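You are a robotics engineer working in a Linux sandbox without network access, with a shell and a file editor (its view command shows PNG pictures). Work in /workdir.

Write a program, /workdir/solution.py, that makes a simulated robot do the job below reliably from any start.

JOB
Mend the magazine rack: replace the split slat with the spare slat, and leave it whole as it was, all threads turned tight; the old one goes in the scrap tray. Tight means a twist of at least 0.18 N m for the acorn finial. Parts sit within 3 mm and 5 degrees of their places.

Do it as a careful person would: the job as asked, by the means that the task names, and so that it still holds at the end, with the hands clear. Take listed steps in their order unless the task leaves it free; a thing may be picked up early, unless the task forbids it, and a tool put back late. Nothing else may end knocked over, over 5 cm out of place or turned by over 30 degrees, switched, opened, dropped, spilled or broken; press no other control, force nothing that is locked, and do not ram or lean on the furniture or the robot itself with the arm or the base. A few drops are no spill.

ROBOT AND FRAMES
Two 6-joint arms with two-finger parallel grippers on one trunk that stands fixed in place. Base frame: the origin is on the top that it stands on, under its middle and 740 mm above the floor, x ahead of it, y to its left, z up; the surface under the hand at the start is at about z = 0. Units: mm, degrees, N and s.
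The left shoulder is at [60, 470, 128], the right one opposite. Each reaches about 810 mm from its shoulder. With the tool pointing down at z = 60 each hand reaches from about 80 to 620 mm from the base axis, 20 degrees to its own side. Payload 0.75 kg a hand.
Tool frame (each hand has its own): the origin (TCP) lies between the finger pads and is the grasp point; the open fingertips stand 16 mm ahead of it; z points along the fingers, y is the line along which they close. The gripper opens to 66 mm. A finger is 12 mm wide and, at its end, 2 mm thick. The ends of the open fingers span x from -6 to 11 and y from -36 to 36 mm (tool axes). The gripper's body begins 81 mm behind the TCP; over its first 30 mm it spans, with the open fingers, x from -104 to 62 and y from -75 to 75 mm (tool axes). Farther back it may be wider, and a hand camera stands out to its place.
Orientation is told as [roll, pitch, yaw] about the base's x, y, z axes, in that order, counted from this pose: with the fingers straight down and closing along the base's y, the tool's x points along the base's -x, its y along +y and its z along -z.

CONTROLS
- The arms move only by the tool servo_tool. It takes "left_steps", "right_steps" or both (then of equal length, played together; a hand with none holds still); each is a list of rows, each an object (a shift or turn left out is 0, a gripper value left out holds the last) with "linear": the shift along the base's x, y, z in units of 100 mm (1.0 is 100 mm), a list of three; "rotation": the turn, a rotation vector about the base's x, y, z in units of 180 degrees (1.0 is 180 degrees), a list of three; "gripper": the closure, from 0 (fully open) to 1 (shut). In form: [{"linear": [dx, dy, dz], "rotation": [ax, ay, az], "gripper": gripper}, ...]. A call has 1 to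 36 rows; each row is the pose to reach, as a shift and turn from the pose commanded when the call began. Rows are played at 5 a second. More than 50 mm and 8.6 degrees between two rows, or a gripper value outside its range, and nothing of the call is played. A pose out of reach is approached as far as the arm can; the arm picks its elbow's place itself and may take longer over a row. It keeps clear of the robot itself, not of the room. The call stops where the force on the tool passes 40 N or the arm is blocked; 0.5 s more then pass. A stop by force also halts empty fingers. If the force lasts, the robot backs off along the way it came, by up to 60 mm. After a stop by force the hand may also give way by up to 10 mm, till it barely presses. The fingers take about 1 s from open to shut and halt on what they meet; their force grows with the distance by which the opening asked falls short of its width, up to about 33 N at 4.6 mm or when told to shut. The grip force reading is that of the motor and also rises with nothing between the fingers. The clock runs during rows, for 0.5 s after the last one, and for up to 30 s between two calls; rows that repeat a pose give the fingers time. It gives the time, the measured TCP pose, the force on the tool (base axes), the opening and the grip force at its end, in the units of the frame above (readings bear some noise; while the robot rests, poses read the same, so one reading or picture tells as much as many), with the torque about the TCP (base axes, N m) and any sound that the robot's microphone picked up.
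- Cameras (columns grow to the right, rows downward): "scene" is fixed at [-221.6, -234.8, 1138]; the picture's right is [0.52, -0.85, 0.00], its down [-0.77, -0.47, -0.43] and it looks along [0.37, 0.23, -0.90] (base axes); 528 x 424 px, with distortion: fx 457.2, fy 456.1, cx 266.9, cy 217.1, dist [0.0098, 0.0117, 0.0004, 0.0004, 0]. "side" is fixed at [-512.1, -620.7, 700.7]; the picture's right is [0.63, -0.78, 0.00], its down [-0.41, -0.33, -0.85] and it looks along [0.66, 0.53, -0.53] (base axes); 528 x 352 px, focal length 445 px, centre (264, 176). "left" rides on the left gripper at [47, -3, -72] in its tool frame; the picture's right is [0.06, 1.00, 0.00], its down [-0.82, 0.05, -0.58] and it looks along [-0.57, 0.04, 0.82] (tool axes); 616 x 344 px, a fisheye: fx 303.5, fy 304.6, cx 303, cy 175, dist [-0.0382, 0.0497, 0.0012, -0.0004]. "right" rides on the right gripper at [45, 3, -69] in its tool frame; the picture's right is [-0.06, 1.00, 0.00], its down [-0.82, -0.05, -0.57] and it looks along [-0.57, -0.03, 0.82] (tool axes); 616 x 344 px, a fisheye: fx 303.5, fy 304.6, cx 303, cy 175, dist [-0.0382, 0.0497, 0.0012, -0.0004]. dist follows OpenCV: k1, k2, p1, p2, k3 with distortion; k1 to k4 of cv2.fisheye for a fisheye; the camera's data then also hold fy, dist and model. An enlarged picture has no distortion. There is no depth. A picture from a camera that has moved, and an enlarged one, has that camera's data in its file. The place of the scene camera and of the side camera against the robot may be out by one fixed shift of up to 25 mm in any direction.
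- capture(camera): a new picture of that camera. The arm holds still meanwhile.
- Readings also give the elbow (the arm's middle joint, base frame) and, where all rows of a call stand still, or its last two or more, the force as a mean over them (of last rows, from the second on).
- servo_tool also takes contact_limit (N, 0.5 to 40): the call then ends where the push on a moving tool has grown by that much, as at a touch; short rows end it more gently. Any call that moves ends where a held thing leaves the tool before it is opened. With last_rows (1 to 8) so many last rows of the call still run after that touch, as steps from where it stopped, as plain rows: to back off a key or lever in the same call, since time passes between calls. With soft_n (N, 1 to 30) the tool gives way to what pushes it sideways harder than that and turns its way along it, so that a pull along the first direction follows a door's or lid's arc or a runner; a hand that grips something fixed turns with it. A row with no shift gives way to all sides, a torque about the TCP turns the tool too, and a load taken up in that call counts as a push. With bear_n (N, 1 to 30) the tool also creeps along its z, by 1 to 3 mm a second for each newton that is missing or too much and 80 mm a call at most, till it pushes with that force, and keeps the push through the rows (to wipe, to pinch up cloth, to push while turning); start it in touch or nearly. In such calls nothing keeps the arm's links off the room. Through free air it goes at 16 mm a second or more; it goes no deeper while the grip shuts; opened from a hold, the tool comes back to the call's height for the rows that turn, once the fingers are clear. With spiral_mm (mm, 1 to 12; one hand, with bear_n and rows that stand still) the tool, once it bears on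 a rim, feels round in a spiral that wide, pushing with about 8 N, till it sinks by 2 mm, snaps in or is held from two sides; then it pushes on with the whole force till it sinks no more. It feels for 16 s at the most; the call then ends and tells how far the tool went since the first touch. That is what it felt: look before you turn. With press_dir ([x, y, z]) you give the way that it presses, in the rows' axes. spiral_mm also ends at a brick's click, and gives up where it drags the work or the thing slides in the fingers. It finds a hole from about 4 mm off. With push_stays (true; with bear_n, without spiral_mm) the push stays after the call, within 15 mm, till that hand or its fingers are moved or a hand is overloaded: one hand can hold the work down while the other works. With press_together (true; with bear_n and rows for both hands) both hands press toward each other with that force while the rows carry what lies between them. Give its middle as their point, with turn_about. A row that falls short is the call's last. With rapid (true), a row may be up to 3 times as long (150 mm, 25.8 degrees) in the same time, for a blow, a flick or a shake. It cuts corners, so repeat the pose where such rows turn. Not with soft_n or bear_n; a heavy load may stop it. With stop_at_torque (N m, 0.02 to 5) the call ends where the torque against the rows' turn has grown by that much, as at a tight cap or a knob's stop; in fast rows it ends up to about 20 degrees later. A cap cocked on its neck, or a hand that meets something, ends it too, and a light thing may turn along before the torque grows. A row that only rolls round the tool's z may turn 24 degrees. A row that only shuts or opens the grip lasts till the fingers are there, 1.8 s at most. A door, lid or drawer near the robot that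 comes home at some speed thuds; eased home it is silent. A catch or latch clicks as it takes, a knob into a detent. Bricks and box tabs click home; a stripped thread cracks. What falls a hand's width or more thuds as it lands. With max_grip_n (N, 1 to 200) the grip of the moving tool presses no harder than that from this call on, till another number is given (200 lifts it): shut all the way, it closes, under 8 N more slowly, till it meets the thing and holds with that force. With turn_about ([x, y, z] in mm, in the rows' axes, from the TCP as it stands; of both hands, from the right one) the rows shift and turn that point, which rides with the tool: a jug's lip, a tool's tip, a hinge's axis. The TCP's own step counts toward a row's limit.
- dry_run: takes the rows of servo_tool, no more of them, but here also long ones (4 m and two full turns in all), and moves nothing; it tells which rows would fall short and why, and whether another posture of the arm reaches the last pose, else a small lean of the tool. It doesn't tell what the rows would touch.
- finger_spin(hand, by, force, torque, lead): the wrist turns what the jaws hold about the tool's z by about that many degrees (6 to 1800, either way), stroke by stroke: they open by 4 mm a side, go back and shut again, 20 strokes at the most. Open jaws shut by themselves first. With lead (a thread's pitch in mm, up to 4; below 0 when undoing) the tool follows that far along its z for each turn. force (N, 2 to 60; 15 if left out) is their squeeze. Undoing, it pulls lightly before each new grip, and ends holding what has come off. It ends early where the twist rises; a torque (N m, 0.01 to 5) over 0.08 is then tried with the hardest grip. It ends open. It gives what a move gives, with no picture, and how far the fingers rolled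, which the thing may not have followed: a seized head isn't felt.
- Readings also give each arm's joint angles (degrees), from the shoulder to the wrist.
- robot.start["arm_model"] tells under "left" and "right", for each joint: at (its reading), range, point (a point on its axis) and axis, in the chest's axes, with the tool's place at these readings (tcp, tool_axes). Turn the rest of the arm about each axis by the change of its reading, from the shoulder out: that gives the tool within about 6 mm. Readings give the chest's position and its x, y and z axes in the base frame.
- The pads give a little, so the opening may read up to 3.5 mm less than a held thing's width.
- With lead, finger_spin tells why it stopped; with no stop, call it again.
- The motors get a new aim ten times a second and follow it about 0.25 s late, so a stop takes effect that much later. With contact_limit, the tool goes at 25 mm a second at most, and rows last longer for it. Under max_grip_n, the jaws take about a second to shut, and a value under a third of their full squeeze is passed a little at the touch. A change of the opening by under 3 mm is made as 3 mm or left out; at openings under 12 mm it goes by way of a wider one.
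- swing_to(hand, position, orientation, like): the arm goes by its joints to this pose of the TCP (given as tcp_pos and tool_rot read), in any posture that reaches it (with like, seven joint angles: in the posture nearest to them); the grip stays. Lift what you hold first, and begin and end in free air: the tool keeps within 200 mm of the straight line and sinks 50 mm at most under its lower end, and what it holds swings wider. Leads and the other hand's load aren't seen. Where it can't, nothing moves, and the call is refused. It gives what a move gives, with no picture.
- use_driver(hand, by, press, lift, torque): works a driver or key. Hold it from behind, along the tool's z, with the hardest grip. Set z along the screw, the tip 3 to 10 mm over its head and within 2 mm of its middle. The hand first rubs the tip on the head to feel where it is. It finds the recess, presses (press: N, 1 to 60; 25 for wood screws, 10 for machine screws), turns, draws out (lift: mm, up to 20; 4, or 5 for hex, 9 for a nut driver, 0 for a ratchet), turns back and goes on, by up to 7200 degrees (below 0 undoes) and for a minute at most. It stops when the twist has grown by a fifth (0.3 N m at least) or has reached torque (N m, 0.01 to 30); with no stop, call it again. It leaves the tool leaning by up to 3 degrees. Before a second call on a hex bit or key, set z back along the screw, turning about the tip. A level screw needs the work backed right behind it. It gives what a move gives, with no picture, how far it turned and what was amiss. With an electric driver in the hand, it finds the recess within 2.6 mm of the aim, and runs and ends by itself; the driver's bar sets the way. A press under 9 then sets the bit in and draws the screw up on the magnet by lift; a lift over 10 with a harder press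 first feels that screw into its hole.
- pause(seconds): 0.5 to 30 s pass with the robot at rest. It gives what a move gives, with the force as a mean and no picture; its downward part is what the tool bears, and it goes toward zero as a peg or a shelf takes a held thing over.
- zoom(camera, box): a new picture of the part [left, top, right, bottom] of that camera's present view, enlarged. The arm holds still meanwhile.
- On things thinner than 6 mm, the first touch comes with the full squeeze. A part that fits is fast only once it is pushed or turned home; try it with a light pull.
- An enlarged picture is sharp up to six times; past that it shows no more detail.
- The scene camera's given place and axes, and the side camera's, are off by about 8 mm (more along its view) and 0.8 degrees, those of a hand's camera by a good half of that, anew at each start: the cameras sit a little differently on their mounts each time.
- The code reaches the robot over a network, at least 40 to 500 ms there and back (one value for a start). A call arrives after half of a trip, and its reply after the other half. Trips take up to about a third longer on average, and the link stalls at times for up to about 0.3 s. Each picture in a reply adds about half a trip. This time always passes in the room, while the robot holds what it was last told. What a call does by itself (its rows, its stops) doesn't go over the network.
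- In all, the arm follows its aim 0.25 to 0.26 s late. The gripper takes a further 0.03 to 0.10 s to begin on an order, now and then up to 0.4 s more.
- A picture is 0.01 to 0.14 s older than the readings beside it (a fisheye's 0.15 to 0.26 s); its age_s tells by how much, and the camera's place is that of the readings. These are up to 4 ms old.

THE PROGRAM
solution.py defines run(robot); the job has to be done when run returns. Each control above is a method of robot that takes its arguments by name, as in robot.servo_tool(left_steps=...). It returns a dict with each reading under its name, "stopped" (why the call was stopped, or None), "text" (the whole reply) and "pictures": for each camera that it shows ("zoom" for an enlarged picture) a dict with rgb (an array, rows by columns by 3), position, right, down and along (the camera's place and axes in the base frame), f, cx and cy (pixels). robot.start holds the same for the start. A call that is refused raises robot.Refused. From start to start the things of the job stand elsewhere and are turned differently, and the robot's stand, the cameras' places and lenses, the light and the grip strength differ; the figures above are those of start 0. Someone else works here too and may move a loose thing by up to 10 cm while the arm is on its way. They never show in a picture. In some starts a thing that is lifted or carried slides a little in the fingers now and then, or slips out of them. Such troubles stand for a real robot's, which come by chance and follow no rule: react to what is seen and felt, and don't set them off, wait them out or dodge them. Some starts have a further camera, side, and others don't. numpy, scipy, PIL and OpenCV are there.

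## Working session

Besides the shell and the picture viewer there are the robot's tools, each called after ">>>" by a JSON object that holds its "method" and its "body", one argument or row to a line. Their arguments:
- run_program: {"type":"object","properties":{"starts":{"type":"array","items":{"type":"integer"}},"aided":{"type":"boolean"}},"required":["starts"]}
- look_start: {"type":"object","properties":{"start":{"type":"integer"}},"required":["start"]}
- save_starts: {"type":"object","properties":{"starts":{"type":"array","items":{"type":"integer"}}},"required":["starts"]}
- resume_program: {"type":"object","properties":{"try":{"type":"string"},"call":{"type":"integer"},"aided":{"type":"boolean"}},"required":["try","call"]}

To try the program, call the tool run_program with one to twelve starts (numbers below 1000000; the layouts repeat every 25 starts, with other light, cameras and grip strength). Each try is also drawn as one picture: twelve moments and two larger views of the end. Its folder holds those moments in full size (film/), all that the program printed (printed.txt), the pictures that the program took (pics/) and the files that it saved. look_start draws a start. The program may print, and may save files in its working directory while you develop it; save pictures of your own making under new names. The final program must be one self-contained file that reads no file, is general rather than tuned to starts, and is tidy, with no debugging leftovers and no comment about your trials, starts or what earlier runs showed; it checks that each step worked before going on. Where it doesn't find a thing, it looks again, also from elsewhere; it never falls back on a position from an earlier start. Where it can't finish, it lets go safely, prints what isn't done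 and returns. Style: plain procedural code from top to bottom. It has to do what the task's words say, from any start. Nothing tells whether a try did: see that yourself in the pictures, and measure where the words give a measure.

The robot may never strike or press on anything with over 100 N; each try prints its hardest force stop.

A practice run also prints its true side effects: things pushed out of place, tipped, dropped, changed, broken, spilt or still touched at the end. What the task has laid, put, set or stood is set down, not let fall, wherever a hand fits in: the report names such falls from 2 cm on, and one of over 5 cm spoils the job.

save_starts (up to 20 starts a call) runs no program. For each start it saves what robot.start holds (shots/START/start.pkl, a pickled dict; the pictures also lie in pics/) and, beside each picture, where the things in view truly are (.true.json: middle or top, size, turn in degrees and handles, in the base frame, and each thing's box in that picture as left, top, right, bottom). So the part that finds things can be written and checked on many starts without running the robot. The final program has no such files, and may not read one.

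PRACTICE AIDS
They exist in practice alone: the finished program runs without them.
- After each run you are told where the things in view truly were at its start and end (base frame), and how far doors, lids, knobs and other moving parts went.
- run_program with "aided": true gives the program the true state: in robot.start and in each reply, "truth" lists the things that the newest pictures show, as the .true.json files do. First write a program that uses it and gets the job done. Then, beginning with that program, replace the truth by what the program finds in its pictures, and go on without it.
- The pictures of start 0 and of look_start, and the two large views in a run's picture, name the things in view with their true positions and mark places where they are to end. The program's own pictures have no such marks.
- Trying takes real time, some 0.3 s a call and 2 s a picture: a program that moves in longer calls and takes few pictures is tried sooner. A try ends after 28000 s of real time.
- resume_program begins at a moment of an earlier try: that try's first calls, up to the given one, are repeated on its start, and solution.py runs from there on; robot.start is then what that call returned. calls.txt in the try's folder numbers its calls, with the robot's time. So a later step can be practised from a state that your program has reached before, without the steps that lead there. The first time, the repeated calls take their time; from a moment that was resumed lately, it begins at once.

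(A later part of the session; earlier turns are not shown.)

```bash
cd /workdir && cat src/a_geom.py src/b_fit.py src/c_things.py
```

```text
import cv2
import numpy as np
from scipy.ndimage import gaussian_filter1d
from scipy.spatial import ConvexHull
from scipy.spatial.transform import Rotation

# ---------------------------------------------------------------- poses (4 x 4, mm and degrees)

X, Y, Z = np.eye(3)
FINGERS_DOWN = np.diag([-1.0, 1.0, -1.0])


def turn(vector):
    return cv2.Rodrigues(np.radians(np.asarray(vector, float)))[0]


def turn_of(matrix):
    return Rotation.from_matrix(matrix[:3, :3]).as_rotvec(degrees=True)


def pose(place=(0, 0, 0), axes=None):
    result = np.eye(4)
    result[:3, 3] = place
    if axes is not None:
        result[:3, :3] = axes
    return result


def shift(x=0.0, y=0.0, z=0.0):
    return pose((x, y, z))


def spin(vector, about=(0, 0, 0)):
    axes = turn(vector)
    return pose(about - axes @ np.asarray(about, float), axes)


def inverse(frame):
    return pose(-frame[:3, :3].T @ frame[:3, 3], frame[:3, :3].T)


def carry(frame, points):
    return np.asarray(points, float) @ frame[:3, :3].T + frame[:3, 3]


def nudged(frame, step):
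    """The frame shifted by step[:3] and turned by step[3:], in its own axes."""
    return frame @ pose(step[:3], turn(step[3:]))


def offset(frame, other):
    """The step that nudges frame into other."""
    between = inverse(frame) @ other
    return np.r_[between[:3, 3], turn_of(between)]


def heading(frame):
    return np.degrees(np.arctan2(frame[1, 0], frame[0, 0]))


def upright(x, y, z, yaw):
    return pose((x, y, z), turn(Z * yaw))


def unit(vectors):
    return vectors / np.maximum(np.linalg.norm(vectors, axis=-1, keepdims=True), 1e-9)


def wrapped(angle, period=360.0):
    return (angle + period / 2) % period - period / 2


# ---------------------------------------------------------------- cameras

def stated_pose(picture):
    axes = np.column_stack([picture["right"], picture["down"], picture["along"]])
    return pose(picture["position"], Rotation.from_matrix(axes).as_matrix())


def project(picture, points):
    """Pixels of points that are given in the camera's axes."""
    x, y, z = np.moveaxis(np.asarray(points, float), -1, 0)
    k = picture.get("dist", np.zeros(5))
    if picture.get("model") == "fisheye":
        radius = np.maximum(np.hypot(x, y), 1e-9)
        a = np.minimum(np.arctan2(radius, z), 1.6)
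        scale = a * (1 + k[0] * a ** 2 + k[1] * a ** 4 + k[2] * a ** 6 + k[3] * a ** 8) / radius
        u, v = x * scale, y * scale
    else:
        x, y = np.clip(np.array([x, y]) / np.maximum(z, 1e-3), -3, 3)
        r2 = x * x + y * y
        scale = 1 + k[0] * r2 + k[1] * r2 ** 2
        u = x * scale + 2 * k[2] * x * y + k[3] * (r2 + 2 * x * x)
        v = y * scale + k[2] * (r2 + 2 * y * y) + 2 * k[3] * x * y
    f = picture["f"]
    return np.stack([f * u + picture["cx"] - 0.5, picture.get("fy", f) * v + picture["cy"] - 0.5], -1)


def inside(picture, pixels, margin=0):
    rows, columns = picture["rgb"].shape[:2]
    return np.all((pixels >= margin) & (pixels <= np.array([columns, rows]) - 1 - margin), axis=-1)


def sample(image, pixels):
    flat = np.asarray(pixels, np.float32).reshape(-1, 2)
    grid = np.resize(flat, (len(flat) // 512 + 1, 512, 2))
    values = cv2.remap(image, grid, None, cv2.INTER_LINEAR, borderMode=cv2.BORDER_REPLICATE)
    return values.reshape((-1,) + image.shape[2:])[:len(flat)].reshape(pixels.shape[:-1] + image.shape[2:])


# From the logarithms of red, green and blue to brightness, redness and yellowness.
SHADES = np.array([[0.3, 1, 0], [0.5, -1, 1], [0.2, 0, -1]], np.float32)


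def colours(picture):
    if "colours" not in picture:
        picture["colours"] = picture["rgb"].astype(np.float32)
    return picture["colours"]


def shades(picture):
    """Brightness, redness and yellowness, on a scale that the light's strength does not change."""
    return np.log(colours(picture) + 14) @ SHADES

# ---------------------------------------------------------------- convex solids and their outlines

AIR, WALNUT, ASH, STEEL, RED, PAPER, ROBOT = range(7)


def solid(corners, stuff, bevel=0.0):
    corners = np.asarray(corners, float)
    hull = ConvexHull(corners)
    planes, face = np.unique(hull.equations.round(4) + 0.0, axis=0, return_inverse=True)
    ends, faces = [], []
    for facet, neighbours in enumerate(hull.neighbors):
        for k, other in enumerate(neighbours):
            if face[facet] < face[other]:
                ends.append(corners[np.delete(hull.simplices[facet], k)])
                faces.append((face[facet], face[other]))
    return {"planes": planes, "ends": np.array(ends), "faces": np.array(faces), "stuff": stuff, "bevel": bevel}


def block(xs, ys, zs, stuff, bevel=0.0):
    return solid([(x, y, z) for x in xs for y in ys for z in zs], stuff, bevel)


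def lathed(profile, stuff, sides=20):
    angles = np.arange(sides) * 2 * np.pi / sides
    return solid([(r * np.cos(a), r * np.sin(a), z) for r, z in profile for a in angles], stuff)


def placed(solids, frame):
    result = []
    for part in solids:
        planes = part["planes"] @ inverse(frame)
        result.append(dict(part, planes=planes, ends=carry(frame, part["ends"])))
    return result


def cast(solids, rays):
    """Distance, stuff and face normal of what each ray from the origin meets first."""
    distance = np.full(len(rays), 1e6)
    stuff = np.full(len(rays), AIR)
    normal = np.zeros((len(rays), 3))
    for part in solids:
        planes = part["planes"]
        rate = rays @ planes[:, :3].T
        reach = -planes[:, 3] / np.where(np.abs(rate) < 1e-9, 1e-9, rate)
        entries = np.where(rate < -1e-9, reach, -1e9)
        entry = entries.max(1)
        hit = (entry < np.where(rate >= -1e-9, reach, 1e9).min(1)) & (entry > 0) & (entry < distance)
        distance[hit], stuff[hit] = entry[hit], part["stuff"]
        normal[hit] = planes[entries[hit].argmax(1), :3]
    return distance, stuff, normal


def outline(picture, solids, others, spacing):
    """Points on the edges of solids (camera's axes) that should show, and the stuff on each side."""
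    points, tangents, owners = [], [], []
    for number, part in enumerate(solids):
        facing = part["planes"][part["faces"], 3] > 0
        normals = part["planes"][part["faces"], :3]
        sharp = np.sum(normals[:, 0] * normals[:, 1], 1) < 0.6
        rim = facing[:, 0] != facing[:, 1]
        keep = rim | (facing[:, 0] & sharp)
        start, span = part["ends"][keep, 0], np.diff(part["ends"][keep], axis=1)[:, 0]
        angle = np.linalg.norm(unit(start + span) - unit(start), axis=1)
        count = np.clip(np.round(angle * picture["f"] / spacing), 1, 150).astype(int)
        edge = np.repeat(np.arange(len(count)), count)
        share = (np.arange(len(edge)) - np.repeat(np.cumsum(count) - count, count) + 0.5) / count[edge]
        near, far = (np.linalg.norm(p, axis=1)[edge] for p in (start, start + span))
        share = share * near / (share * near + (1 - share) * far)
        point, tangent = start[edge] + span[edge] * share[:, None], unit(span)[edge]
        both = normals[keep].sum(1)[edge]
        outward = unit(np.cross(point, tangent))
        outward *= np.sign(np.sum(outward * both, 1))[:, None]
        rounding = np.where(rim[keep][edge, None], outward, unit(both)) - both
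        points.append(point + part["bevel"] * rounding)
        tangents.append(tangent)
        owners.append(np.column_stack([point, np.full(len(edge), number)]))
    points, tangents, owners = np.vstack(points), np.vstack(tangents), np.vstack(owners)
    keep = inside(picture, project(picture, points), 4) & (points[:, 2] > 15)
    points, tangents, owners = points[keep], tangents[keep], owners[keep]
    corners = owners[:, :3]
    depth = np.linalg.norm(corners, axis=1)
    across = unit(np.cross(corners, tangents))
    gap = across * (depth * 1.2 / picture["f"])[:, None]
    scene = solids + others
    seen = cast(scene, unit(corners))[0] > depth - 0.6
    (d0, s0, n0), (d1, s1, n1) = (cast(scene, unit(corners + sign * gap)) for sign in (-1, 1))
    flush = (s0 == s1) & (np.sum(n0 * n1, 1) > 0.9) & (np.abs(d0 - d1) < 0.15 * depth)
    fingers = np.array([part["stuff"] == ROBOT for part in solids])[owners[:, 3].astype(int)]
    keep = seen & ~flush & np.where(fingers, s0 != s1, (s0 != ROBOT) & (s1 != ROBOT)) & (np.minimum(d0, d1) < depth + 30)
    return {"points": points[keep], "tangents": tangents[keep], "across": across[keep],
            "before": s0[keep], "behind": s1[keep], "owner": owners[keep, 3].astype(int)}


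# ---------------------------------------------------------------- fitting outlines to a picture

# Typical brightness, redness and yellowness of each stuff, against the bench.
LOOKS = np.array([[0, 0, 0], [-0.7, 0.35, 0.15], [0.0, 0.12, 0.35], [0, 0, -0.1], [-0.5, 1.0, -0.05], [0.4, -0.03, -0.08],
                  [-1.2, 0, -0.1]])
CHANNEL_WEIGHT = np.array([1.0, 2.5, 2.0])


def edge_evidence(picture, edges, reach):
    """Looks across each expected edge; gives its pixel, its normal, and the places and strengths of steps."""
    points = edges["points"]
    pixels = project(picture, points)
    along = unit(project(picture, points + 0.2 * edges["tangents"]) - pixels)
    normal = along[:, ::-1] * [1, -1]
    normal *= np.sign(np.sum(normal * (project(picture, points + 0.2 * edges["across"]) - pixels), 1))[:, None]
    steps = np.arange(-reach - 3, reach + 4)
    line = pixels[:, None] + steps[:, None] * normal[:, None]
    rows = np.array([sample(colours(picture), line + k * along[:, None]) for k in (-2, 0, 2)])
    level = gaussian_filter1d(rows.mean(0), 0.9, axis=1) + 14
    steep = gaussian_filter1d(rows.mean(0), 0.9, axis=1, order=1)
    slope = steep / level @ SHADES * CHANNEL_WEIGHT
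    size = np.linalg.norm(slope, axis=2)
    steep = np.linalg.norm(steep @ SHADES * CHANNEL_WEIGHT, axis=2)
    askew = gaussian_filter1d(rows[2] - rows[0], 0.9, axis=1) / level @ SHADES * CHANNEL_WEIGHT
    askew = np.linalg.norm(askew, axis=2) / 4
    expected = unit((LOOKS[edges["behind"]] - LOOKS[edges["before"]]) * CHANNEL_WEIGHT)
    agreement = np.einsum("nsc,nc->ns", unit(slope), expected)
    trust = np.where((edges["before"] == edges["behind"])[:, None], 0.35, np.clip(0.55 + 0.6 * agreement, 0.15, 1))
    strength = trust * size ** 2 / (size ** 2 + 0.05 ** 2) * np.exp(-(askew / (0.4 * size + 1e-6)) ** 2)
    left, middle, right = steep[:, 2:-4], steep[:, 3:-3], steep[:, 4:-2]
    peak = (middle >= left) & (middle > right) & inside(picture, line[:, 3:-3], 2)
    place = steps[3:-3] + 0.5 * (left - right) / np.minimum(left - 2 * middle + right, -1e-6)
    strength = np.where(peak, strength[:, 3:-3], 0)
    best = np.argsort(-strength, axis=1)[:, :2 + reach // 3]
    return pixels, normal, np.take_along_axis(place, best, 1), np.take_along_axis(strength, best, 1)


def support(moves, places, strengths, blur):
    """How well edges that are moved by so many pixels meet a step, and the steps that they meet."""
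    match = strengths * np.exp(-0.5 * ((places - moves[..., None]) / blur) ** 2)
    best = match.argmax(-1)[..., None]
    return np.take_along_axis(match, best, -1)[..., 0], np.take_along_axis(np.broadcast_to(places, match.shape), best, -1)[..., 0]


def settle(slopes, places, strengths, guesses, centre, blurs, worth):
    """Climbs from each guess to the nearest best fit; gives the best of them and its information."""
    for blur in blurs:
        weight, target = support(guesses @ slopes.T, places, strengths, blur)
        weight = weight * worth / blur ** 2
        information = np.einsum("gn,ni,nj->gij", weight, slopes, slopes, optimize=True) + np.eye(len(centre))
        guesses = np.linalg.solve(information, ((weight * target) @ slopes + centre)[..., None])[..., 0]
    scores = support(guesses @ slopes.T, places, strengths, blurs[-1])[0].sum(1) * worth
    best = np.argmax(scores - 0.5 * np.sum((guesses - centre) ** 2, 1))
    return guesses[best], information[best]


def fit(picture, solids, guess, freedom, others=(), spacing=6.0, worth=0.25):
    """Fits the pose of solids in the camera's axes.

    The columns of freedom are the steps (see nudged) by which the guess may well be wrong.
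    Gives the pose, the share of the outline that was found, and the covariance of the step."""
    random = np.random.default_rng(0)
    state = np.zeros(freedom.shape[1])
    spread = np.eye(len(state))
    result = {"pose": guess, "share": 0.0, "count": 0, "cover": freedom @ freedom.T}
    for stage in range(5):
        frame = nudged(guess, freedom @ state)
        edges = outline(picture, placed(solids, frame), list(others), spacing)
        if len(edges["points"]) < 8:
            return result
        own = carry(inverse(frame), edges["points"])
        flow = np.stack([project(picture, carry(nudged(guess, freedom @ (state + step)), own))
                         for step in 0.01 * np.eye(len(state))], -1)
        flow = (flow - project(picture, edges["points"])[..., None]) / 0.01
        doubt = np.percentile(np.linalg.norm(flow @ spread, axis=(1, 2)), 70)
        reach = int(np.clip(2.5 * doubt + 2, 4, 60))
        pixels, normal, places, strengths = edge_evidence(picture, edges, reach)
        slopes = np.einsum("nc,nck->nk", normal, flow)
        guesses = np.zeros((1, len(state)))
        if doubt > 1.5:
            trials = np.vstack([guesses, random.normal(size=(2500, len(state))) @ spread.T])
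            few = random.permutation(len(slopes))[:250]
            grid = np.arange(-reach, reach + 1.0)
            blur = max(1.5, doubt / 6)
            table = support(np.repeat(grid[:, None], len(few), 1), places[few], strengths[few], blur)[0]
            index = np.clip(np.round(trials @ slopes[few].T).astype(int) + reach, 0, 2 * reach)
            rank = np.argsort(-table[index, np.arange(len(few))].sum(1))
            guesses = np.vstack([guesses, trials[rank[:24]]])
        blurs = np.geomspace(max(1.2, doubt / 5), 0.8, 12)
        step, information = settle(slopes, places, strengths, guesses, -state, blurs, worth)
        state = state + step
        spread = spread * min(0.35, 4 / max(doubt, 1e-3))
        if doubt <= 1.5 and np.abs(slopes @ step).max() < 1.5:
            break
    match = support(slopes @ step, places, strengths, 0.9)[0]
    ideal = np.where(edges["before"] == edges["behind"], 0.35, 1.0)
    return {"pose": nudged(guess, freedom @ state), "share": match.sum() / ideal.sum(), "count": match.sum(),
            "cover": freedom @ np.linalg.inv(information) @ freedom.T,
            "edges": edges, "pixels": pixels + normal * (slopes @ step)[:, None], "match": match / ideal,
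            "miss": support(slopes @ step, places, strengths, 2.0)[1] - slopes @ step, "normal": normal}

# ---------------------------------------------------------------- the shapes of the things

HAND_BODY = [block(*spans, ROBOT) for spans in (
    ((-32, 32), (-76, 76), (-112, -78)), ((-106, -25), (-26, 26), (-145, -80)),
    ((30, 64), (-18, 18), (-100, -58)), ((-40, 40), (-40, 40), (-235, -110)))]


def finger_solids(opening):
    """The two blades of a gripper in its tool frame, then all that lies behind them."""
    blade = [(7.7, 0, 16), (7.7, 2, 16), (-2, 0, 16), (-2, 2, 16), (15, 3.6, -20), (15, 17.5, -20),
             (-29.5, 7.7, -60), (-29.5, 25, -60), (15, 7.7, -60)]
    bulge = [(18 + 11 * np.cos(a), y, -30 + 11 * np.sin(a)) for a in np.arange(8) * np.pi / 4 for y in (5, 33)]
    root = [(x, y, z) for x in (-20, 20) for y, z in ((12, -25), (20, -25), (12, -60), (40, -60))]
    return [solid((np.array(shape) + Y * opening / 2) * [1, side, 1], ROBOT)
            for shape in (blade, bulge, root) for side in (-1, 1)] + HAND_BODY


# A slat's frame has its origin in the middle, y along it and z up; so has the rail's.
SLAT_END, SLAT_HEIGHT = 130.0, 24.85
SLAT = [block((-6, 6), (-108, 108), (-9.4, 9.4), ASH, 0.6)] + [
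    solid([(x, side * y, up * z) for x in (-6, 6) for up in (-1, 1)
           for y, z in ((108, 10.4), (110, 12.4), (128, 12.4), (130, 10.4))], ASH, 0.4) for side in (-1, 1)]
RAIL = [block((-16, 16), (-156, 156), (-8, 8), WALNUT, 1.0)]
# A finial's frame has its origin in the middle of its foot.
FINIAL = [lathed(profile, WALNUT) for profile in (
    [(11, 0), (11, 3.8), (9.2, 7.6)], [(9.2, 7.6), (11.2, 12.5)],
    [(11.2, 12.5), (14.1, 15.2), (14.1, 26.2), (10.7, 33.1), (3.6, 38)])]
TRAY_FLOOR = 4.0
TRAY = [block((-60, 60), (-155, 155), (0, TRAY_FLOOR), RED)] + [
    block(xs, ys, (TRAY_FLOOR, 35), RED) for side in (-1, 1)
    for xs, ys in (((side * 57, side * 60), (-155, 155)), ((-57, 57), (side * 152, side * 155)))]
# The leaflet leans back on a stand; its frame has its origin under the middle of its lower edge.
LEAFLET = placed([block((0, 1.5), (-210, 210), (0, 303), PAPER)], shift(2, 0, 3) @ spin(Y * 30))

# The rack's frame has its origin on the bench, under the middle of the side that comes apart; x points
# to the other side.
DEPTH, POST_Y, POST_TOP, RAIL_TOP, STUD_TOP, SLAT_FLOOR = 124.0, 136.0, 196.0, 212.0, 222.7, 44.0
LOOSE_GAP, PITCH = 6.0, 1.0
STUD = [lathed([(2.9, POST_TOP), (2.9, STUD_TOP - 1.2), (1.9, STUD_TOP)], STEEL, 12)]


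def kind(name):
    return name.split()[-1]


def form(name):
    """A part that has fallen over goes by a name of its own, with a frame of its own that is level."""
    return "fallen " * name.startswith("fallen ") + kind(name)


def postures(name):
    name = name.removeprefix("fallen ")
    return [name, "fallen " + name] if kind(name) in TOPPLED else [name]


def slat_seat(level):
    return shift(z=SLAT_FLOOR + (level + 0.5) * SLAT_HEIGHT)


# Where each part that comes off belongs, from the first to come off to the last.
SEATS = {"right finial": shift(0, -POST_Y, RAIL_TOP), "left finial": shift(0, POST_Y, RAIL_TOP),
         "top rail": shift(z=POST_TOP + 8), **{f"number {level + 1} slat": slat_seat(level) for level in range(5, -1, -1)}}


def rack_solids(fitted):
    """The frame of the rack with those of its parts that are fitted."""
    slats = sum(kind(name) == "slat" for name in fitted)
    parts = [block((7, DEPTH - 7), (-126, 126), (18, 24), ASH)]
    for x in (0, DEPTH):
        parts.append(block((x - 7, x + 7), (-122, 122), (18, 44), WALNUT, 1.0))
    for side, finial in ((-1, "right finial"), (1, "left finial")):
        y = side * POST_Y
        parts.append(block((DEPTH - 14, DEPTH + 14), (y - 14, y + 14), (0, POST_TOP), WALNUT, 1.0))
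        parts.append(block((-14, 14), (side * 130.8, side * 150), (0, POST_TOP), WALNUT, 1.0))
        parts += [block(xs, (side * 122, side * 130.8), (0, POST_TOP), WALNUT, 1.0) for xs in ((-14, -6.3), (6.3, 14))]
        parts += [block((14, DEPTH - 14), (y - 7, y + 7), zs, WALNUT, 1.0) for zs in ((18, 44), (156, 182))]
        parts.append(block((DEPTH / 2 - 20, DEPTH / 2 + 20), (y - 4, y + 4), (44, 156), ASH, 0.5))
        parts += placed(FINIAL, shift(DEPTH, y, RAIL_TOP))
        parts += placed(FINIAL, SEATS[finial]) if finial in fitted else placed(STUD, shift(y=y))
    parts += placed(RAIL, shift(DEPTH, 0, POST_TOP + 8))
    parts += [block((x - 6, x + 6), (-130, 130), (47, SLAT_FLOOR + count * SLAT_HEIGHT - 3), ASH, 0.6)
              for x, count in ((0, slats), (DEPTH, 6)) if count]
    if "top rail" in fitted:
        parts += placed(RAIL, SEATS["top rail"])
    elif slats:
        parts += placed(SLAT[1:], slat_seat(slats - 1))
    return parts


# How a part that has fallen over lies in its level frame.
TOPPLED = {"slat": spin(Y * 90), "finial": spin(X * 88) @ shift(z=-22)}
SHAPES = {"slat": SLAT, "rail": RAIL, "finial": FINIAL, "tray": TRAY, "leaflet": LEAFLET,
          "fallen slat": placed(SLAT, TOPPLED["slat"]), "fallen finial": placed(FINIAL, TOPPLED["finial"])}
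# For each form of thing: one convex solid that holds it, the height of its origin when it is on the
# bench, and the flat patches (frame, half width, half length) by whose colour it is spotted.
BULK = {"slat": block((-6, 6), (-130, 130), (-12.4, 12.4), ASH), "rail": RAIL[0],
        "finial": block((-14, 14), (-14, 14), (0, 38), WALNUT), "tray": block((-60, 60), (-155, 155), (0, 35), RED),
        "rack": block((-16, DEPTH + 16), (-156, 156), (0, 250), WALNUT),
        "leaflet": solid([(x, y, z) for y in (-210, 210) for x, z in ((0, 0), (193, 0), (150, 266), (160, 266))], PAPER),
        "fallen slat": block((-12.4, 12.4), (-130, 130), (-6, 6), ASH),
        "fallen finial": block((-14, 14), (-16, 22), (-14, 14), WALNUT)}
STANDS_AT = {"slat": 12.4, "rail": 8.0, "finial": 0.0, "tray": 0.0, "rack": 0.0, "leaflet": 0.0,
             "fallen slat": 6.0, "fallen finial": 14.3}
PATCHES = {"slat": [(shift(z=3), 2, 124)], "rail": [(shift(z=4), 11, 150)], "finial": [(shift(z=20), 7, 7)],
           "tray": [(shift(z=20), 52, 147)], "rack": [(shift(x, 0, 206), 11, 150) for x in (0, DEPTH)],
           "leaflet": [(shift(78, 0, 134) @ spin(-Y * 60), 144, 203)],
           "fallen slat": [(shift(z=4), 4, 124)], "fallen finial": [(shift(y=2), 7, 7)]}
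BARS = ("slat", "rail")
# The opening that the fingers read on each form of part, and the height of the grip over its origin.
WIDTH = {"slat": 10.8, "rail": 31.1, "finial": 26.2, "fallen slat": 17.6, "fallen finial": 26.2}
GRIP_HEIGHT = {"slat": 8.0, "rail": 10.5, "finial": 25.0, "fallen slat": 14.0, "fallen finial": 5.0}


def edge_points(solids, spacing=20.0):
    return np.vstack([np.linspace(first, last, int(np.linalg.norm(last - first) / spacing) + 2)
                      for part in solids for first, last in part["ends"]])
```

```bash
cd /workdir && cat src/d_world.py src/e_motion.py
```

```text
# ---------------------------------------------------------------- what is known, and how well
# Every uncertain quantity (an arm's errors, a camera's mount, a thing's pose) is a frame of six numbers
# that hangs on a parent. One Kalman filter holds them all, so each picture improves all that it bears on.

HANDS = ("left", "right")
SIDE = {"left": 1, "right": -1}
JOINTS = [0, 1, 3, 4, 5, 6]
PLAY = np.array([0.45, 0.45, 0.45, 0.1, 0.1, 0.1])
ON_BENCH = np.array([1, 1, 0, 0, 0, 1])


def arm_chain(world, hand, angles):
    """The tool's pose at these joint angles, and its change per degree of each joint."""
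    model = world["models"][hand]
    frame = shift(*world["chest"])
    axes, points = [], []
    for joint, angle in zip(JOINTS, angles):
        axis, point = unit(np.array(model["axis"][joint])), np.array(model["point"][joint])
        axes.append(frame[:3, :3] @ axis)
        points.append(carry(frame, point))
        frame = frame @ spin(axis * (angle - model["at"][joint]), point)
    tool = frame @ pose(model["tcp"], Rotation.from_matrix(np.transpose(model["tool_axes"])).as_matrix())
    return tool, np.vstack([np.radians(np.cross(axes, tool[:3, 3] - points)).T, np.transpose(axes)])


def angles_for(world, hand, tool, start):
    """The joint angles near start that bring the ideal arm to the pose tool, or None."""
    angles = np.array(start, float)
    for _ in range(40):
        frame, rates = arm_chain(world, hand, angles)
        miss = np.r_[tool[:3, 3] - frame[:3, 3], turn_of(tool[:3, :3] @ frame[:3, :3].T)]
        if np.abs(miss).max() < 0.01:
            return angles
        step = np.linalg.lstsq(rates, miss, rcond=1e-4)[0]
        angles += step * min(1, 25 / np.abs(step).max())
    return None


def located(world, name, frames=None):
    frames = frames or world["frames"]
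    if name is None:
        return np.eye(4)
    if name in HANDS:
        return tool_at(world, name, world["angles"][name], frames)
    return located(world, world["parent"][name], frames) @ frames[name]


def tool_at(world, hand, angles, frames=None):
    """Where the tool truly is when the joints read these angles."""
    frames = frames or world["frames"]
    ideal = arm_chain(world, hand, angles + frames[hand + " joints"])[0]
    return base_error(world, hand, frames) @ ideal @ frames[hand + " tool"] @ frames[hand + " play"]


def base_error(world, hand, frames):
    foot = shift(*world["models"][hand]["point"][1])
    return foot @ frames[hand + " base"] @ inverse(foot)


def held_by(world, hand):
    return next((name for name in world["shapes"] if world["parent"][name] == hand), None)


def ancestry(world, name):
    if name in HANDS:
        return {name + part for part in (" joints", " base", " tool", " play")}
    return set() if name is None else {name} | ancestry(world, world["parent"][name])


def stepped(value, step):
    return value + step if value.ndim == 1 else nudged(value, step)


def slot(world, name):
    start = 6 * list(world["frames"]).index(name)
    return slice(start, start + 6)


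def define(world, name, value, doubts, parent=None):
    if name not in world["frames"]:
        world["cover"] = np.pad(world["cover"], (0, 6))
    world["frames"][name], world["parent"][name] = value, parent
    rows = slot(world, name)
    world["cover"][rows] = world["cover"][:, rows] = 0
    loosen(world, name, doubts)


def loosen(world, name, doubts):
    rows = slot(world, name)
    world["cover"][rows, rows] += np.diag(np.square(doubts) + 1e-6)


def relation(world, origin, name):
    """The pose of name in the axes of origin, and its change with everything that is uncertain."""
    def between(frames):
        return inverse(located(world, origin, frames)) @ located(world, name, frames)

    frames = world["frames"]
    now = between(frames)
    slopes = np.zeros((6, len(world["cover"])))
    for key in ancestry(world, origin) ^ ancestry(world, name):
        changes = [offset(now, between({**frames, key: stepped(frames[key], step)})) for step in 0.01 * np.eye(6)]
        slopes[:, slot(world, key)] = np.transpose(changes) / 0.01
    return now, slopes


def hang(world, name, parent):
    """From now on name moves with parent."""
    value, slopes = relation(world, parent, name)
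    change = np.eye(len(world["cover"]))
    change[slot(world, name)] = slopes
    world["cover"] = change @ world["cover"] @ change.T
    world["frames"][name], world["parent"][name] = value, parent


def lose_track(world, name):
    """Only the last place of name is known from now on."""
    hang(world, name, None)
    world["shapes"].pop(name, None)


def force_onto(world, name, value, keep, doubts):
    """Gives name a new value; only the steps marked in keep are still in doubt as they were."""
    rows = slot(world, name)
    world["frames"][name] = value
    world["cover"][rows] *= np.reshape(keep, (6, 1))
    world["cover"][:, rows] *= keep
    loosen(world, name, doubts)


def learn(world, slopes, expected, step, left_over):
    gain = world["cover"] @ slopes.T @ np.linalg.inv(expected)
    change = gain @ step
    world["cover"] = world["cover"] - gain @ (expected - left_over) @ gain.T
    world["cover"] = (world["cover"] + world["cover"].T) / 2
    for name, value in world["frames"].items():
        world["frames"][name] = stepped(value, change[slot(world, name)])


def read_pose(reading, hand):
    axes = Rotation.from_euler("xyz", reading[hand + "_tool_rot"], degrees=True).as_matrix()
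    return pose(reading[hand + "_tcp_pos"], axes @ FINGERS_DOWN)


def take_reading(world, reading):
    """Takes in a reply. The play of an arm that has moved is no longer what it was."""
    world["reading"] = reading
    for hand in HANDS:
        told = np.array(reading[hand + "_joint angles"])[JOINTS]
        angles = angles_for(world, hand, read_pose(reading, hand), told)
        angles = told if angles is None else angles
        travel = np.abs(angles - world["angles"].get(hand, angles)).max()
        world["angles"][hand] = angles
        if travel > 0.01:
            kept = 0.93 * np.exp(-travel / 25)
            play = nudged(np.eye(4), kept * offset(np.eye(4), world["frames"][hand + " play"]))
            force_onto(world, hand + " play", play, np.full(6, kept), PLAY * np.sqrt(1 - kept ** 2))
    return reading


def new_world(robot):
    start = robot.start
    world = {"robot": robot, "models": start["arm_model"], "chest": (0, 0, round(start["chest position"][2])),
             "frames": {}, "parent": {}, "cover": np.zeros((0, 0)), "angles": {}, "shapes": {}, "stated": {},
             "seats": dict(SEATS), "fitted": set(SEATS), "rack's way": [], "lens": {}, "command": {}, "lag": {},
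             "sure": {}, "gripped": {}}
    take_reading(world, start)
    for hand in HANDS:
        define(world, hand + " joints", np.zeros(6), (0.8, 0.6, 0.6, 2.5, 1.8, 3.0))
        define(world, hand + " base", np.eye(4), (6, 6, 3, 0.4, 0.4, 0.1))
        define(world, hand + " tool", np.eye(4), (1.2, 1.0, 1.2, 0.3, 0.3, 0.3))
        define(world, hand + " play", np.eye(4), PLAY)
        world["command"][hand] = read_pose(start, hand)
        world["lag"][hand] = USUAL_LAG.copy()
        world["sure"][hand] = False
    for camera, picture in start["pictures"].items():
        world["lens"][camera] = picture
        if camera in HANDS:
            world["stated"][camera] = inverse(read_pose(start, camera)) @ stated_pose(picture)
            define(world, camera + " camera", world["stated"][camera], (5, 4, 6, 0.5, 0.5, 0.5), camera)
        else:
            world["stated"][camera] = stated_pose(picture)
            define(world, camera + " camera", stated_pose(picture), (12, 12, 18, 0.8, 0.8, 0.8))
    return world


# ---------------------------------------------------------------- looking

# What one picture cannot tell: at best, and of a bar that is seen end on from the hand that holds it.
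BLUR, END_ON_BLUR = (0.15, 0.15, 0.15, 0.05, 0.05, 0.05), (0.15, 1.0, 1.0, 1.0, 1.0, 0.08)


def viewed(world, camera, picture):
    """Hangs the picture's own frame (an enlarged one is turned) on its camera."""
    stated = world["stated"][camera]
    if camera in HANDS:
        stated = read_pose(world["reading"], camera) @ stated
    turned = (inverse(stated) @ stated_pose(picture))[:3, :3]
    enlarged = "model" not in picture and picture["f"] > 1.05 * world["lens"][camera]["f"]
    define(world, "picture", pose(axes=turned if enlarged else None), (0.1, 0.1, 0.2, 0.05, 0.05, 0.05), camera + " camera")
    return picture


def snap(world, camera, points=None, margin=15):
    """A new picture; enlarged to the given points (base frame) where that gains detail."""
    lens = world["lens"][camera]
    rows, columns = lens["rgb"].shape[:2]
    if points is not None:
        pixels = project(lens, carry(inverse(located(world, camera + " camera")), points))
        low = np.clip(pixels.min(0) - margin, 0, [columns - 60, rows - 60])
        high = np.clip(pixels.max(0) + margin, low + 60, [columns, rows])
        if np.max(high - low) < 0.6 * columns:
            box = [int(value) for value in (*low, *high)]
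            return viewed(world, camera, world["robot"].zoom(camera=camera, box=box)["pictures"]["zoom"])
    return viewed(world, camera, world["robot"].capture(camera=camera)["pictures"][camera])


def shape_of(world, name):
    if name in HANDS:
        return finger_solids(world["reading"][name + "_opening"])
    return world["shapes"][name]


def in_the_way(world, name):
    """The solids of all but name, in the axes of the newest picture."""
    back = inverse(located(world, "picture"))
    return [part for other in (*HANDS, *world["shapes"]) if other != name
            for part in placed(shape_of(world, other), back @ located(world, other))]


def sight(world, picture, name, solids=None, hidden_by=(), least=0.35, spacing=6.0):
    """Finds name in the newest picture and learns from it. Gives the share of its outline that was found."""
    solids = solids or shape_of(world, name)
    guess, slopes = relation(world, "picture", name)
    end_on = kind(name) in BARS and world["parent"]["picture"] == f"{world['parent'][name]} camera"
    expected = slopes @ world["cover"] @ slopes.T + np.diag(np.square(END_ON_BLUR if end_on else BLUR))
    found = fit(picture, solids, guess, np.linalg.cholesky(expected), placed(hidden_by, guess) + in_the_way(world, name), spacing)
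    step = offset(guess, found["pose"])
    surprise = np.sqrt(step @ np.linalg.solve(expected, step))
    good = found["share"] >= least and found["count"] >= 8 and surprise < 6
    TRACE(world, picture, name, found, step, surprise, good)
    if good:
        learn(world, slopes, expected, step, found["cover"])
    return found["share"] if good else 0.0


def copied(world):
    return dict(world, frames=dict(world["frames"]), parent=dict(world["parent"]), cover=world["cover"].copy())


def sight_anew(world, picture, name, doubts, least):
    """Like sight; if name shows poorly, it may have moved by several times the doubts, and the best fit counts."""
    trials = []
    for amount in (0, 4, 12):
        trial = copied(world)
        loosen(trial, name, np.minimum(amount * np.array(doubts), (25, 25, 12, 10, 3, 6)))
        trials.append((sight(trial, picture, name, least=least) * (1 - 0.01 * amount), trial))
        if trials[-1][0] > least + 0.12:
            break
    share, trial = max(trials, key=lambda entry: entry[0])
    if share:
        world.update(trial)
    return share > 0


def sight_fingers(world, picture, hand):
    fingers = shape_of(world, hand)
    return sight(world, picture, hand, fingers[:2], fingers[2:], least=0.74, spacing=3.0)


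# ---------------------------------------------------------------- moving
# A joint comes to rest behind its command, by an amount that depends on the way it last went. The rows
# are led by that lag (first row: going down, second row: going up), which is learnt as the arm moves.

USUAL_LAG = np.array([[0.05, 1.8, 0.6, 0.25, 0.3, 0.3], [-0.05, 0.0, 0.0, -0.25, -0.35, -0.3]])
LOWEST_ANGLES = np.array([-76.5, -100, 16, -170, -100, -172])
HIGHEST_ANGLES = np.array([76.5, 68, 175, 170, 124, 172])
FULL_OPENING, HAND_LENGTH, ARM_LENGTH, CARRY_HEIGHT = 66.0, 200.0, 602.0, 290.0


def tool_pose(place, yaw, lean=0.0):
    """Fingers down, the hand's camera looking toward yaw; lean tips the fingers that way."""
    return pose(place, turn(Z * yaw) @ turn(-Y * lean) @ FINGERS_DOWN)


def angles_at(world, hand, tool, start=None):
    """What the joints read when the tool truly is at this pose, or None."""
    frames = world["frames"]
    ideal = inverse(base_error(world, hand, frames)) @ tool @ inverse(frames[hand + " tool"] @ frames[hand + " play"])
    if start is None:
        waist, _, twist, _ = wrist_places(world, hand, ideal)
        start = np.array([-SIDE[hand] * waist, 0, 90, 0, 90, SIDE[hand] * twist])
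    angles = angles_for(world, hand, ideal, start + frames[hand + " joints"])
    return None if angles is None else angles - frames[hand + " joints"]


def tool_yaw(tools):
    return np.degrees(np.arctan2(-tools[..., 0, 1], tools[..., 1, 1]))


def forearms(world, hand, tools):
    """For these poses of the tool: where the wrist is from the shoulder, and which way the forearm points."""
    shoulder = carry(base_error(world, hand, world["frames"]), np.add(world["chest"], world["models"][hand]["point"][1]))
    wrist = tools[..., :3, 3] - HAND_LENGTH * tools[..., :3, 2] - shoulder
    bearing, distance = np.arctan2(wrist[..., 1], wrist[..., 0]), np.linalg.norm(wrist, axis=-1)
    slope = np.arcsin(wrist[..., 2] / distance) - np.arccos(np.minimum(distance / ARM_LENGTH, 1))
    return wrist, np.stack([np.cos(slope) * np.cos(bearing), np.cos(slope) * np.sin(bearing), np.sin(slope)], -1)


def wrist_places(world, hand, tools):
    """Bearing and distance of the wrist from the shoulder, the hand's turn against the arm, and the wrist's bend."""
    wrist, forearm = forearms(world, hand, tools)
    bearing = np.degrees(np.arctan2(wrist[..., 1], wrist[..., 0])) + SIDE[hand] * world["frames"][hand + " joints"][0]
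    bend = np.degrees(np.arccos(np.clip(np.sum(forearm * tools[..., :3, 2], -1), -1, 1)))
    return bearing, np.linalg.norm(wrist, axis=-1), wrapped(tool_yaw(tools) - bearing), bend


def leeway(world, hand, tools):
    """About how far the poses lie within the arm's reach, in mm."""
    bearing, distance, twist, bend = wrist_places(world, hand, tools)
    return np.min([np.radians(75 - np.abs(bearing)) * distance, 596 - distance, distance - 170, 4 * (160 - np.abs(twist)),
                   5 * (121 - bend)], 0)


def within_reach(world, hand, tool):
    """The nearest pose at the same height that the arm reaches well."""
    for _ in range(200):
        bearing, distance, _, bend = wrist_places(world, hand, tool)
        if abs(bearing) > 75:
            tool = shift(2) @ tool
        elif distance > (560 if bend > 121 else 597):
            tool = pose(-2 * turn(Z * bearing) @ X) @ tool
        elif bend > 121:
            tool = spin(-turn(Z * bearing) @ Y, tool[:3, 3]) @ tool
        else:
            break
    return tool


def between(first, last, share):
    swing = turn_of(last[:3, :3] @ first[:3, :3].T)
    return pose(first[:3, 3] + share * (last[:3, 3] - first[:3, 3]), turn(share * swing) @ first[:3, :3])


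def strides(first, last, step, swing):
    miss = offset(first, last)
    return int(np.ceil(max(np.linalg.norm(miss[:3]) / step, np.linalg.norm(miss[3:]) / swing, 1)))


def play(world, hand, commands, **options):
    """Plays commanded poses as rows. Gives why the arm stopped early, or None."""
    poses = [world["command"][hand]]
    for command in commands:
        first, count = poses[-1], strides(poses[-1], command, 48, 8.3)
        poses += [between(first, command, (k + 1) / count) for k in range(count)]
    for begin in range(0, len(poses) - 1, 36):
        first, batch = poses[begin], poses[begin + 1:begin + 37]
        rows = [{"linear": list((row[:3, 3] - first[:3, 3]) / 100),
                 "rotation": list(turn_of(row[:3, :3] @ first[:3, :3].T) / 180)} for row in batch]
        reply = take_reading(world, world["robot"].servo_tool(**{hand + "_steps": rows}, **options))
        world["command"][hand] = batch[-1]
        adrift = np.linalg.norm(read_pose(reply, hand)[:3, 3] - batch[-1][:3, 3]) > 35
        if reply["stopped"] or adrift or "bear_n" in options or "soft_n" in options:
            lose_command(world, hand)
        if reply["stopped"] or adrift:
            return reply["stopped"] or "fell short"
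    return None


def lose_command(world, hand):
    world["command"][hand] = arm_chain(world, hand, world["angles"][hand] - world["lag"][hand].mean(0))[0]
    world["sure"][hand] = False


def regain_command(world, hand):
    """Makes the commanded pose known again, by commanding it outright."""
    command = world["command"][hand]
    orientation = Rotation.from_matrix(command[:3, :3] @ FINGERS_DOWN).as_euler("xyz", degrees=True)
    try:
        take_reading(world, world["robot"].swing_to(hand=hand, position=list(command[:3, 3]), orientation=list(orientation),
                                                    like=world["reading"][hand + "_joint angles"]))
        world["sure"][hand] = True
    except world["robot"].Refused:
        pass


def holds(world, hand, name):
    return abs(world["reading"][hand + "_opening"] - WIDTH[form(name)]) < 2.5


def move(world, hand, *stops, step=30.0, swing=6.0, hold=0, free=True, **options):
    """Takes the tool along straight lines through true poses. Gives why it stopped early, or None."""
    lags = world["lag"][hand].copy()
    angles = begun = world["angles"][hand]
    commanded = angles_for(world, hand, world["command"][hand], angles)
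    lag = lags.mean(0) if commanded is None else angles - commanded
    if free and np.linalg.norm(located(world, hand)[:3, 3] - stops[-1][:3, 3]) < 12:
        lags = np.array([np.clip(lag, lags[0], lags[0] + 1), np.clip(lag, lags[1] - 1, lags[1])])
    lag = np.clip(lag, lags[1], lags[0])
    lowest, highest = np.minimum(LOWEST_ANGLES, begun - 1), np.maximum(HIGHEST_ANGLES, begun + 1)
    first, commands = located(world, hand), []
    for stop in stops:
        count = strides(first, stop, step, swing)
        for k in range(count):
            ahead = angles_at(world, hand, between(first, stop, (k + 1) / count), angles)
            if ahead is None or np.any(ahead < lowest) or np.any(ahead > highest):
                return "out of reach"
            change, angles = ahead - angles, ahead
            lag = lag + np.clip(np.abs(change) / 0.12, 0, 1) * (np.where(change > 0, lags[1], lags[0]) - lag)
            commands.append(arm_chain(world, hand, angles - lag)[0])
        first = stop
    stopped = play(world, hand, commands + commands[-1:] * hold, **options)
    if free and world["sure"][hand] and not stopped:
        went = (np.abs(change) > 0.12) & (np.abs(world["angles"][hand] - begun) > 0.3)
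        way = ((change > 0).astype(int), np.arange(6))
        world["lag"][hand][way] += 0.3 * went * np.clip(world["angles"][hand] - angles + lag - world["lag"][hand][way], -1, 1)
        world["lag"][hand] = np.sort(world["lag"][hand], 0)[::-1].copy()
    MOVED(world, hand, stops[-1], stopped, change, angles, lag)
    name = held_by(world, hand)
    if name and stopped:
        take_reading(world, world["robot"].pause(seconds=1))
    if name and not holds(world, hand, name):
        lose_track(world, name)
        raise RuntimeError(f"the {name} slipped out of the fingers")
    return stopped


def reach(world, hand, *stops, within=1.5, tries=3, **options):
    """Moves through free air and corrects until the tool is within so many mm of the last pose."""
    stopped = move(world, hand, *stops, hold=1, **options)
    for _ in range(tries):
        miss = offset(stops[-1], located(world, hand))
        if stopped or np.linalg.norm(np.r_[miss[:3] / within, miss[3:] / (0.5 + within / 3)]) < 1:
            break
        if not world["sure"][hand]:
            regain_command(world, hand)
        stopped = move(world, hand, stops[-1], hold=1)
    if stopped:
        raise RuntimeError(f"the {hand} arm could not move on: {stopped}")


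def raised(frame, height):
    return shift(z=height) @ frame


def at_height(frame, z):
    return raised(frame, z - frame[2, 3])


def overhead(world, hand, tool):
    """A pose in line with this one that is clear of all that stands on the bench; well clear, if the arm reaches."""
    for z in np.linspace(max(tool[2, 3], CARRY_HEIGHT + 30), CARRY_HEIGHT, 7):
        _, distance, _, bend = wrist_places(world, hand, at_height(tool, z))
        if distance < 590 and bend < 119:
            break
    return within_reach(world, hand, at_height(tool, z))


def travel(world, hand, goal, **options):
    """Up, across the way that the joints turn but with the hand's lean kept, and down to the goal."""
    ends = [overhead(world, hand, end) for end in (located(world, hand), goal)]
    begin, end = angles_at(world, hand, ends[0], world["angles"][hand]), angles_at(world, hand, ends[1])
    if begin is None or end is None:
        raise RuntimeError(f"the {hand} arm does not reach that far")
    leans, stops = [spin(-Z * tool_yaw(tool)) @ tool for tool in ends], []
    for share in np.linspace(0, 1, int(np.abs(end - begin).max() / 15) + 2):
        swung, leaning = tool_at(world, hand, begin + share * (end - begin)), between(*leans, share)
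        tool = pose(carry(swung, -Z * HAND_LENGTH), turn(Z * tool_yaw(swung)) @ leaning[:3, :3]) @ shift(z=HAND_LENGTH)
        stops.append(overhead(world, hand, at_height(tool, leaning[2, 3])))
    reach(world, hand, *stops, goal, **options)


def set_grip(world, hand, opening, **options):
    """Brings the fingers to an opening in mm (0 shuts them on what is there). Gives the opening reached."""
    rows = [{"gripper": float(np.clip(1 - opening / FULL_OPENING, 0, 1))}] * 2
    return take_reading(world, world["robot"].servo_tool(**{hand + "_steps": rows}, **options))[hand + "_opening"]


def roll(world, hand, degrees, step=20.0, **options):
    """Turns the wrist alone, anticlockwise as seen from behind the hand."""
    first = world["command"][hand]
    count = int(np.ceil(abs(degrees) / step))
    rows = [{"rotation": list(-first[:3, 2] * wrapped(degrees * (k + 1) / count) / 180)} for k in range(count)]
    reply = take_reading(world, world["robot"].servo_tool(**{hand + "_steps": rows}, **options))
    world["command"][hand] = first @ spin(-Z * degrees)
    if reply["stopped"]:
        lose_command(world, hand)
    return reply["stopped"]


def wrist_angle(world, hand):
    """How far the wrist is turned anticlockwise from the middle of its range."""
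    tool, rates = arm_chain(world, hand, world["angles"][hand])
    return -world["angles"][hand][5] * np.sign(rates[3:, 5] @ tool[:3, 2])
```

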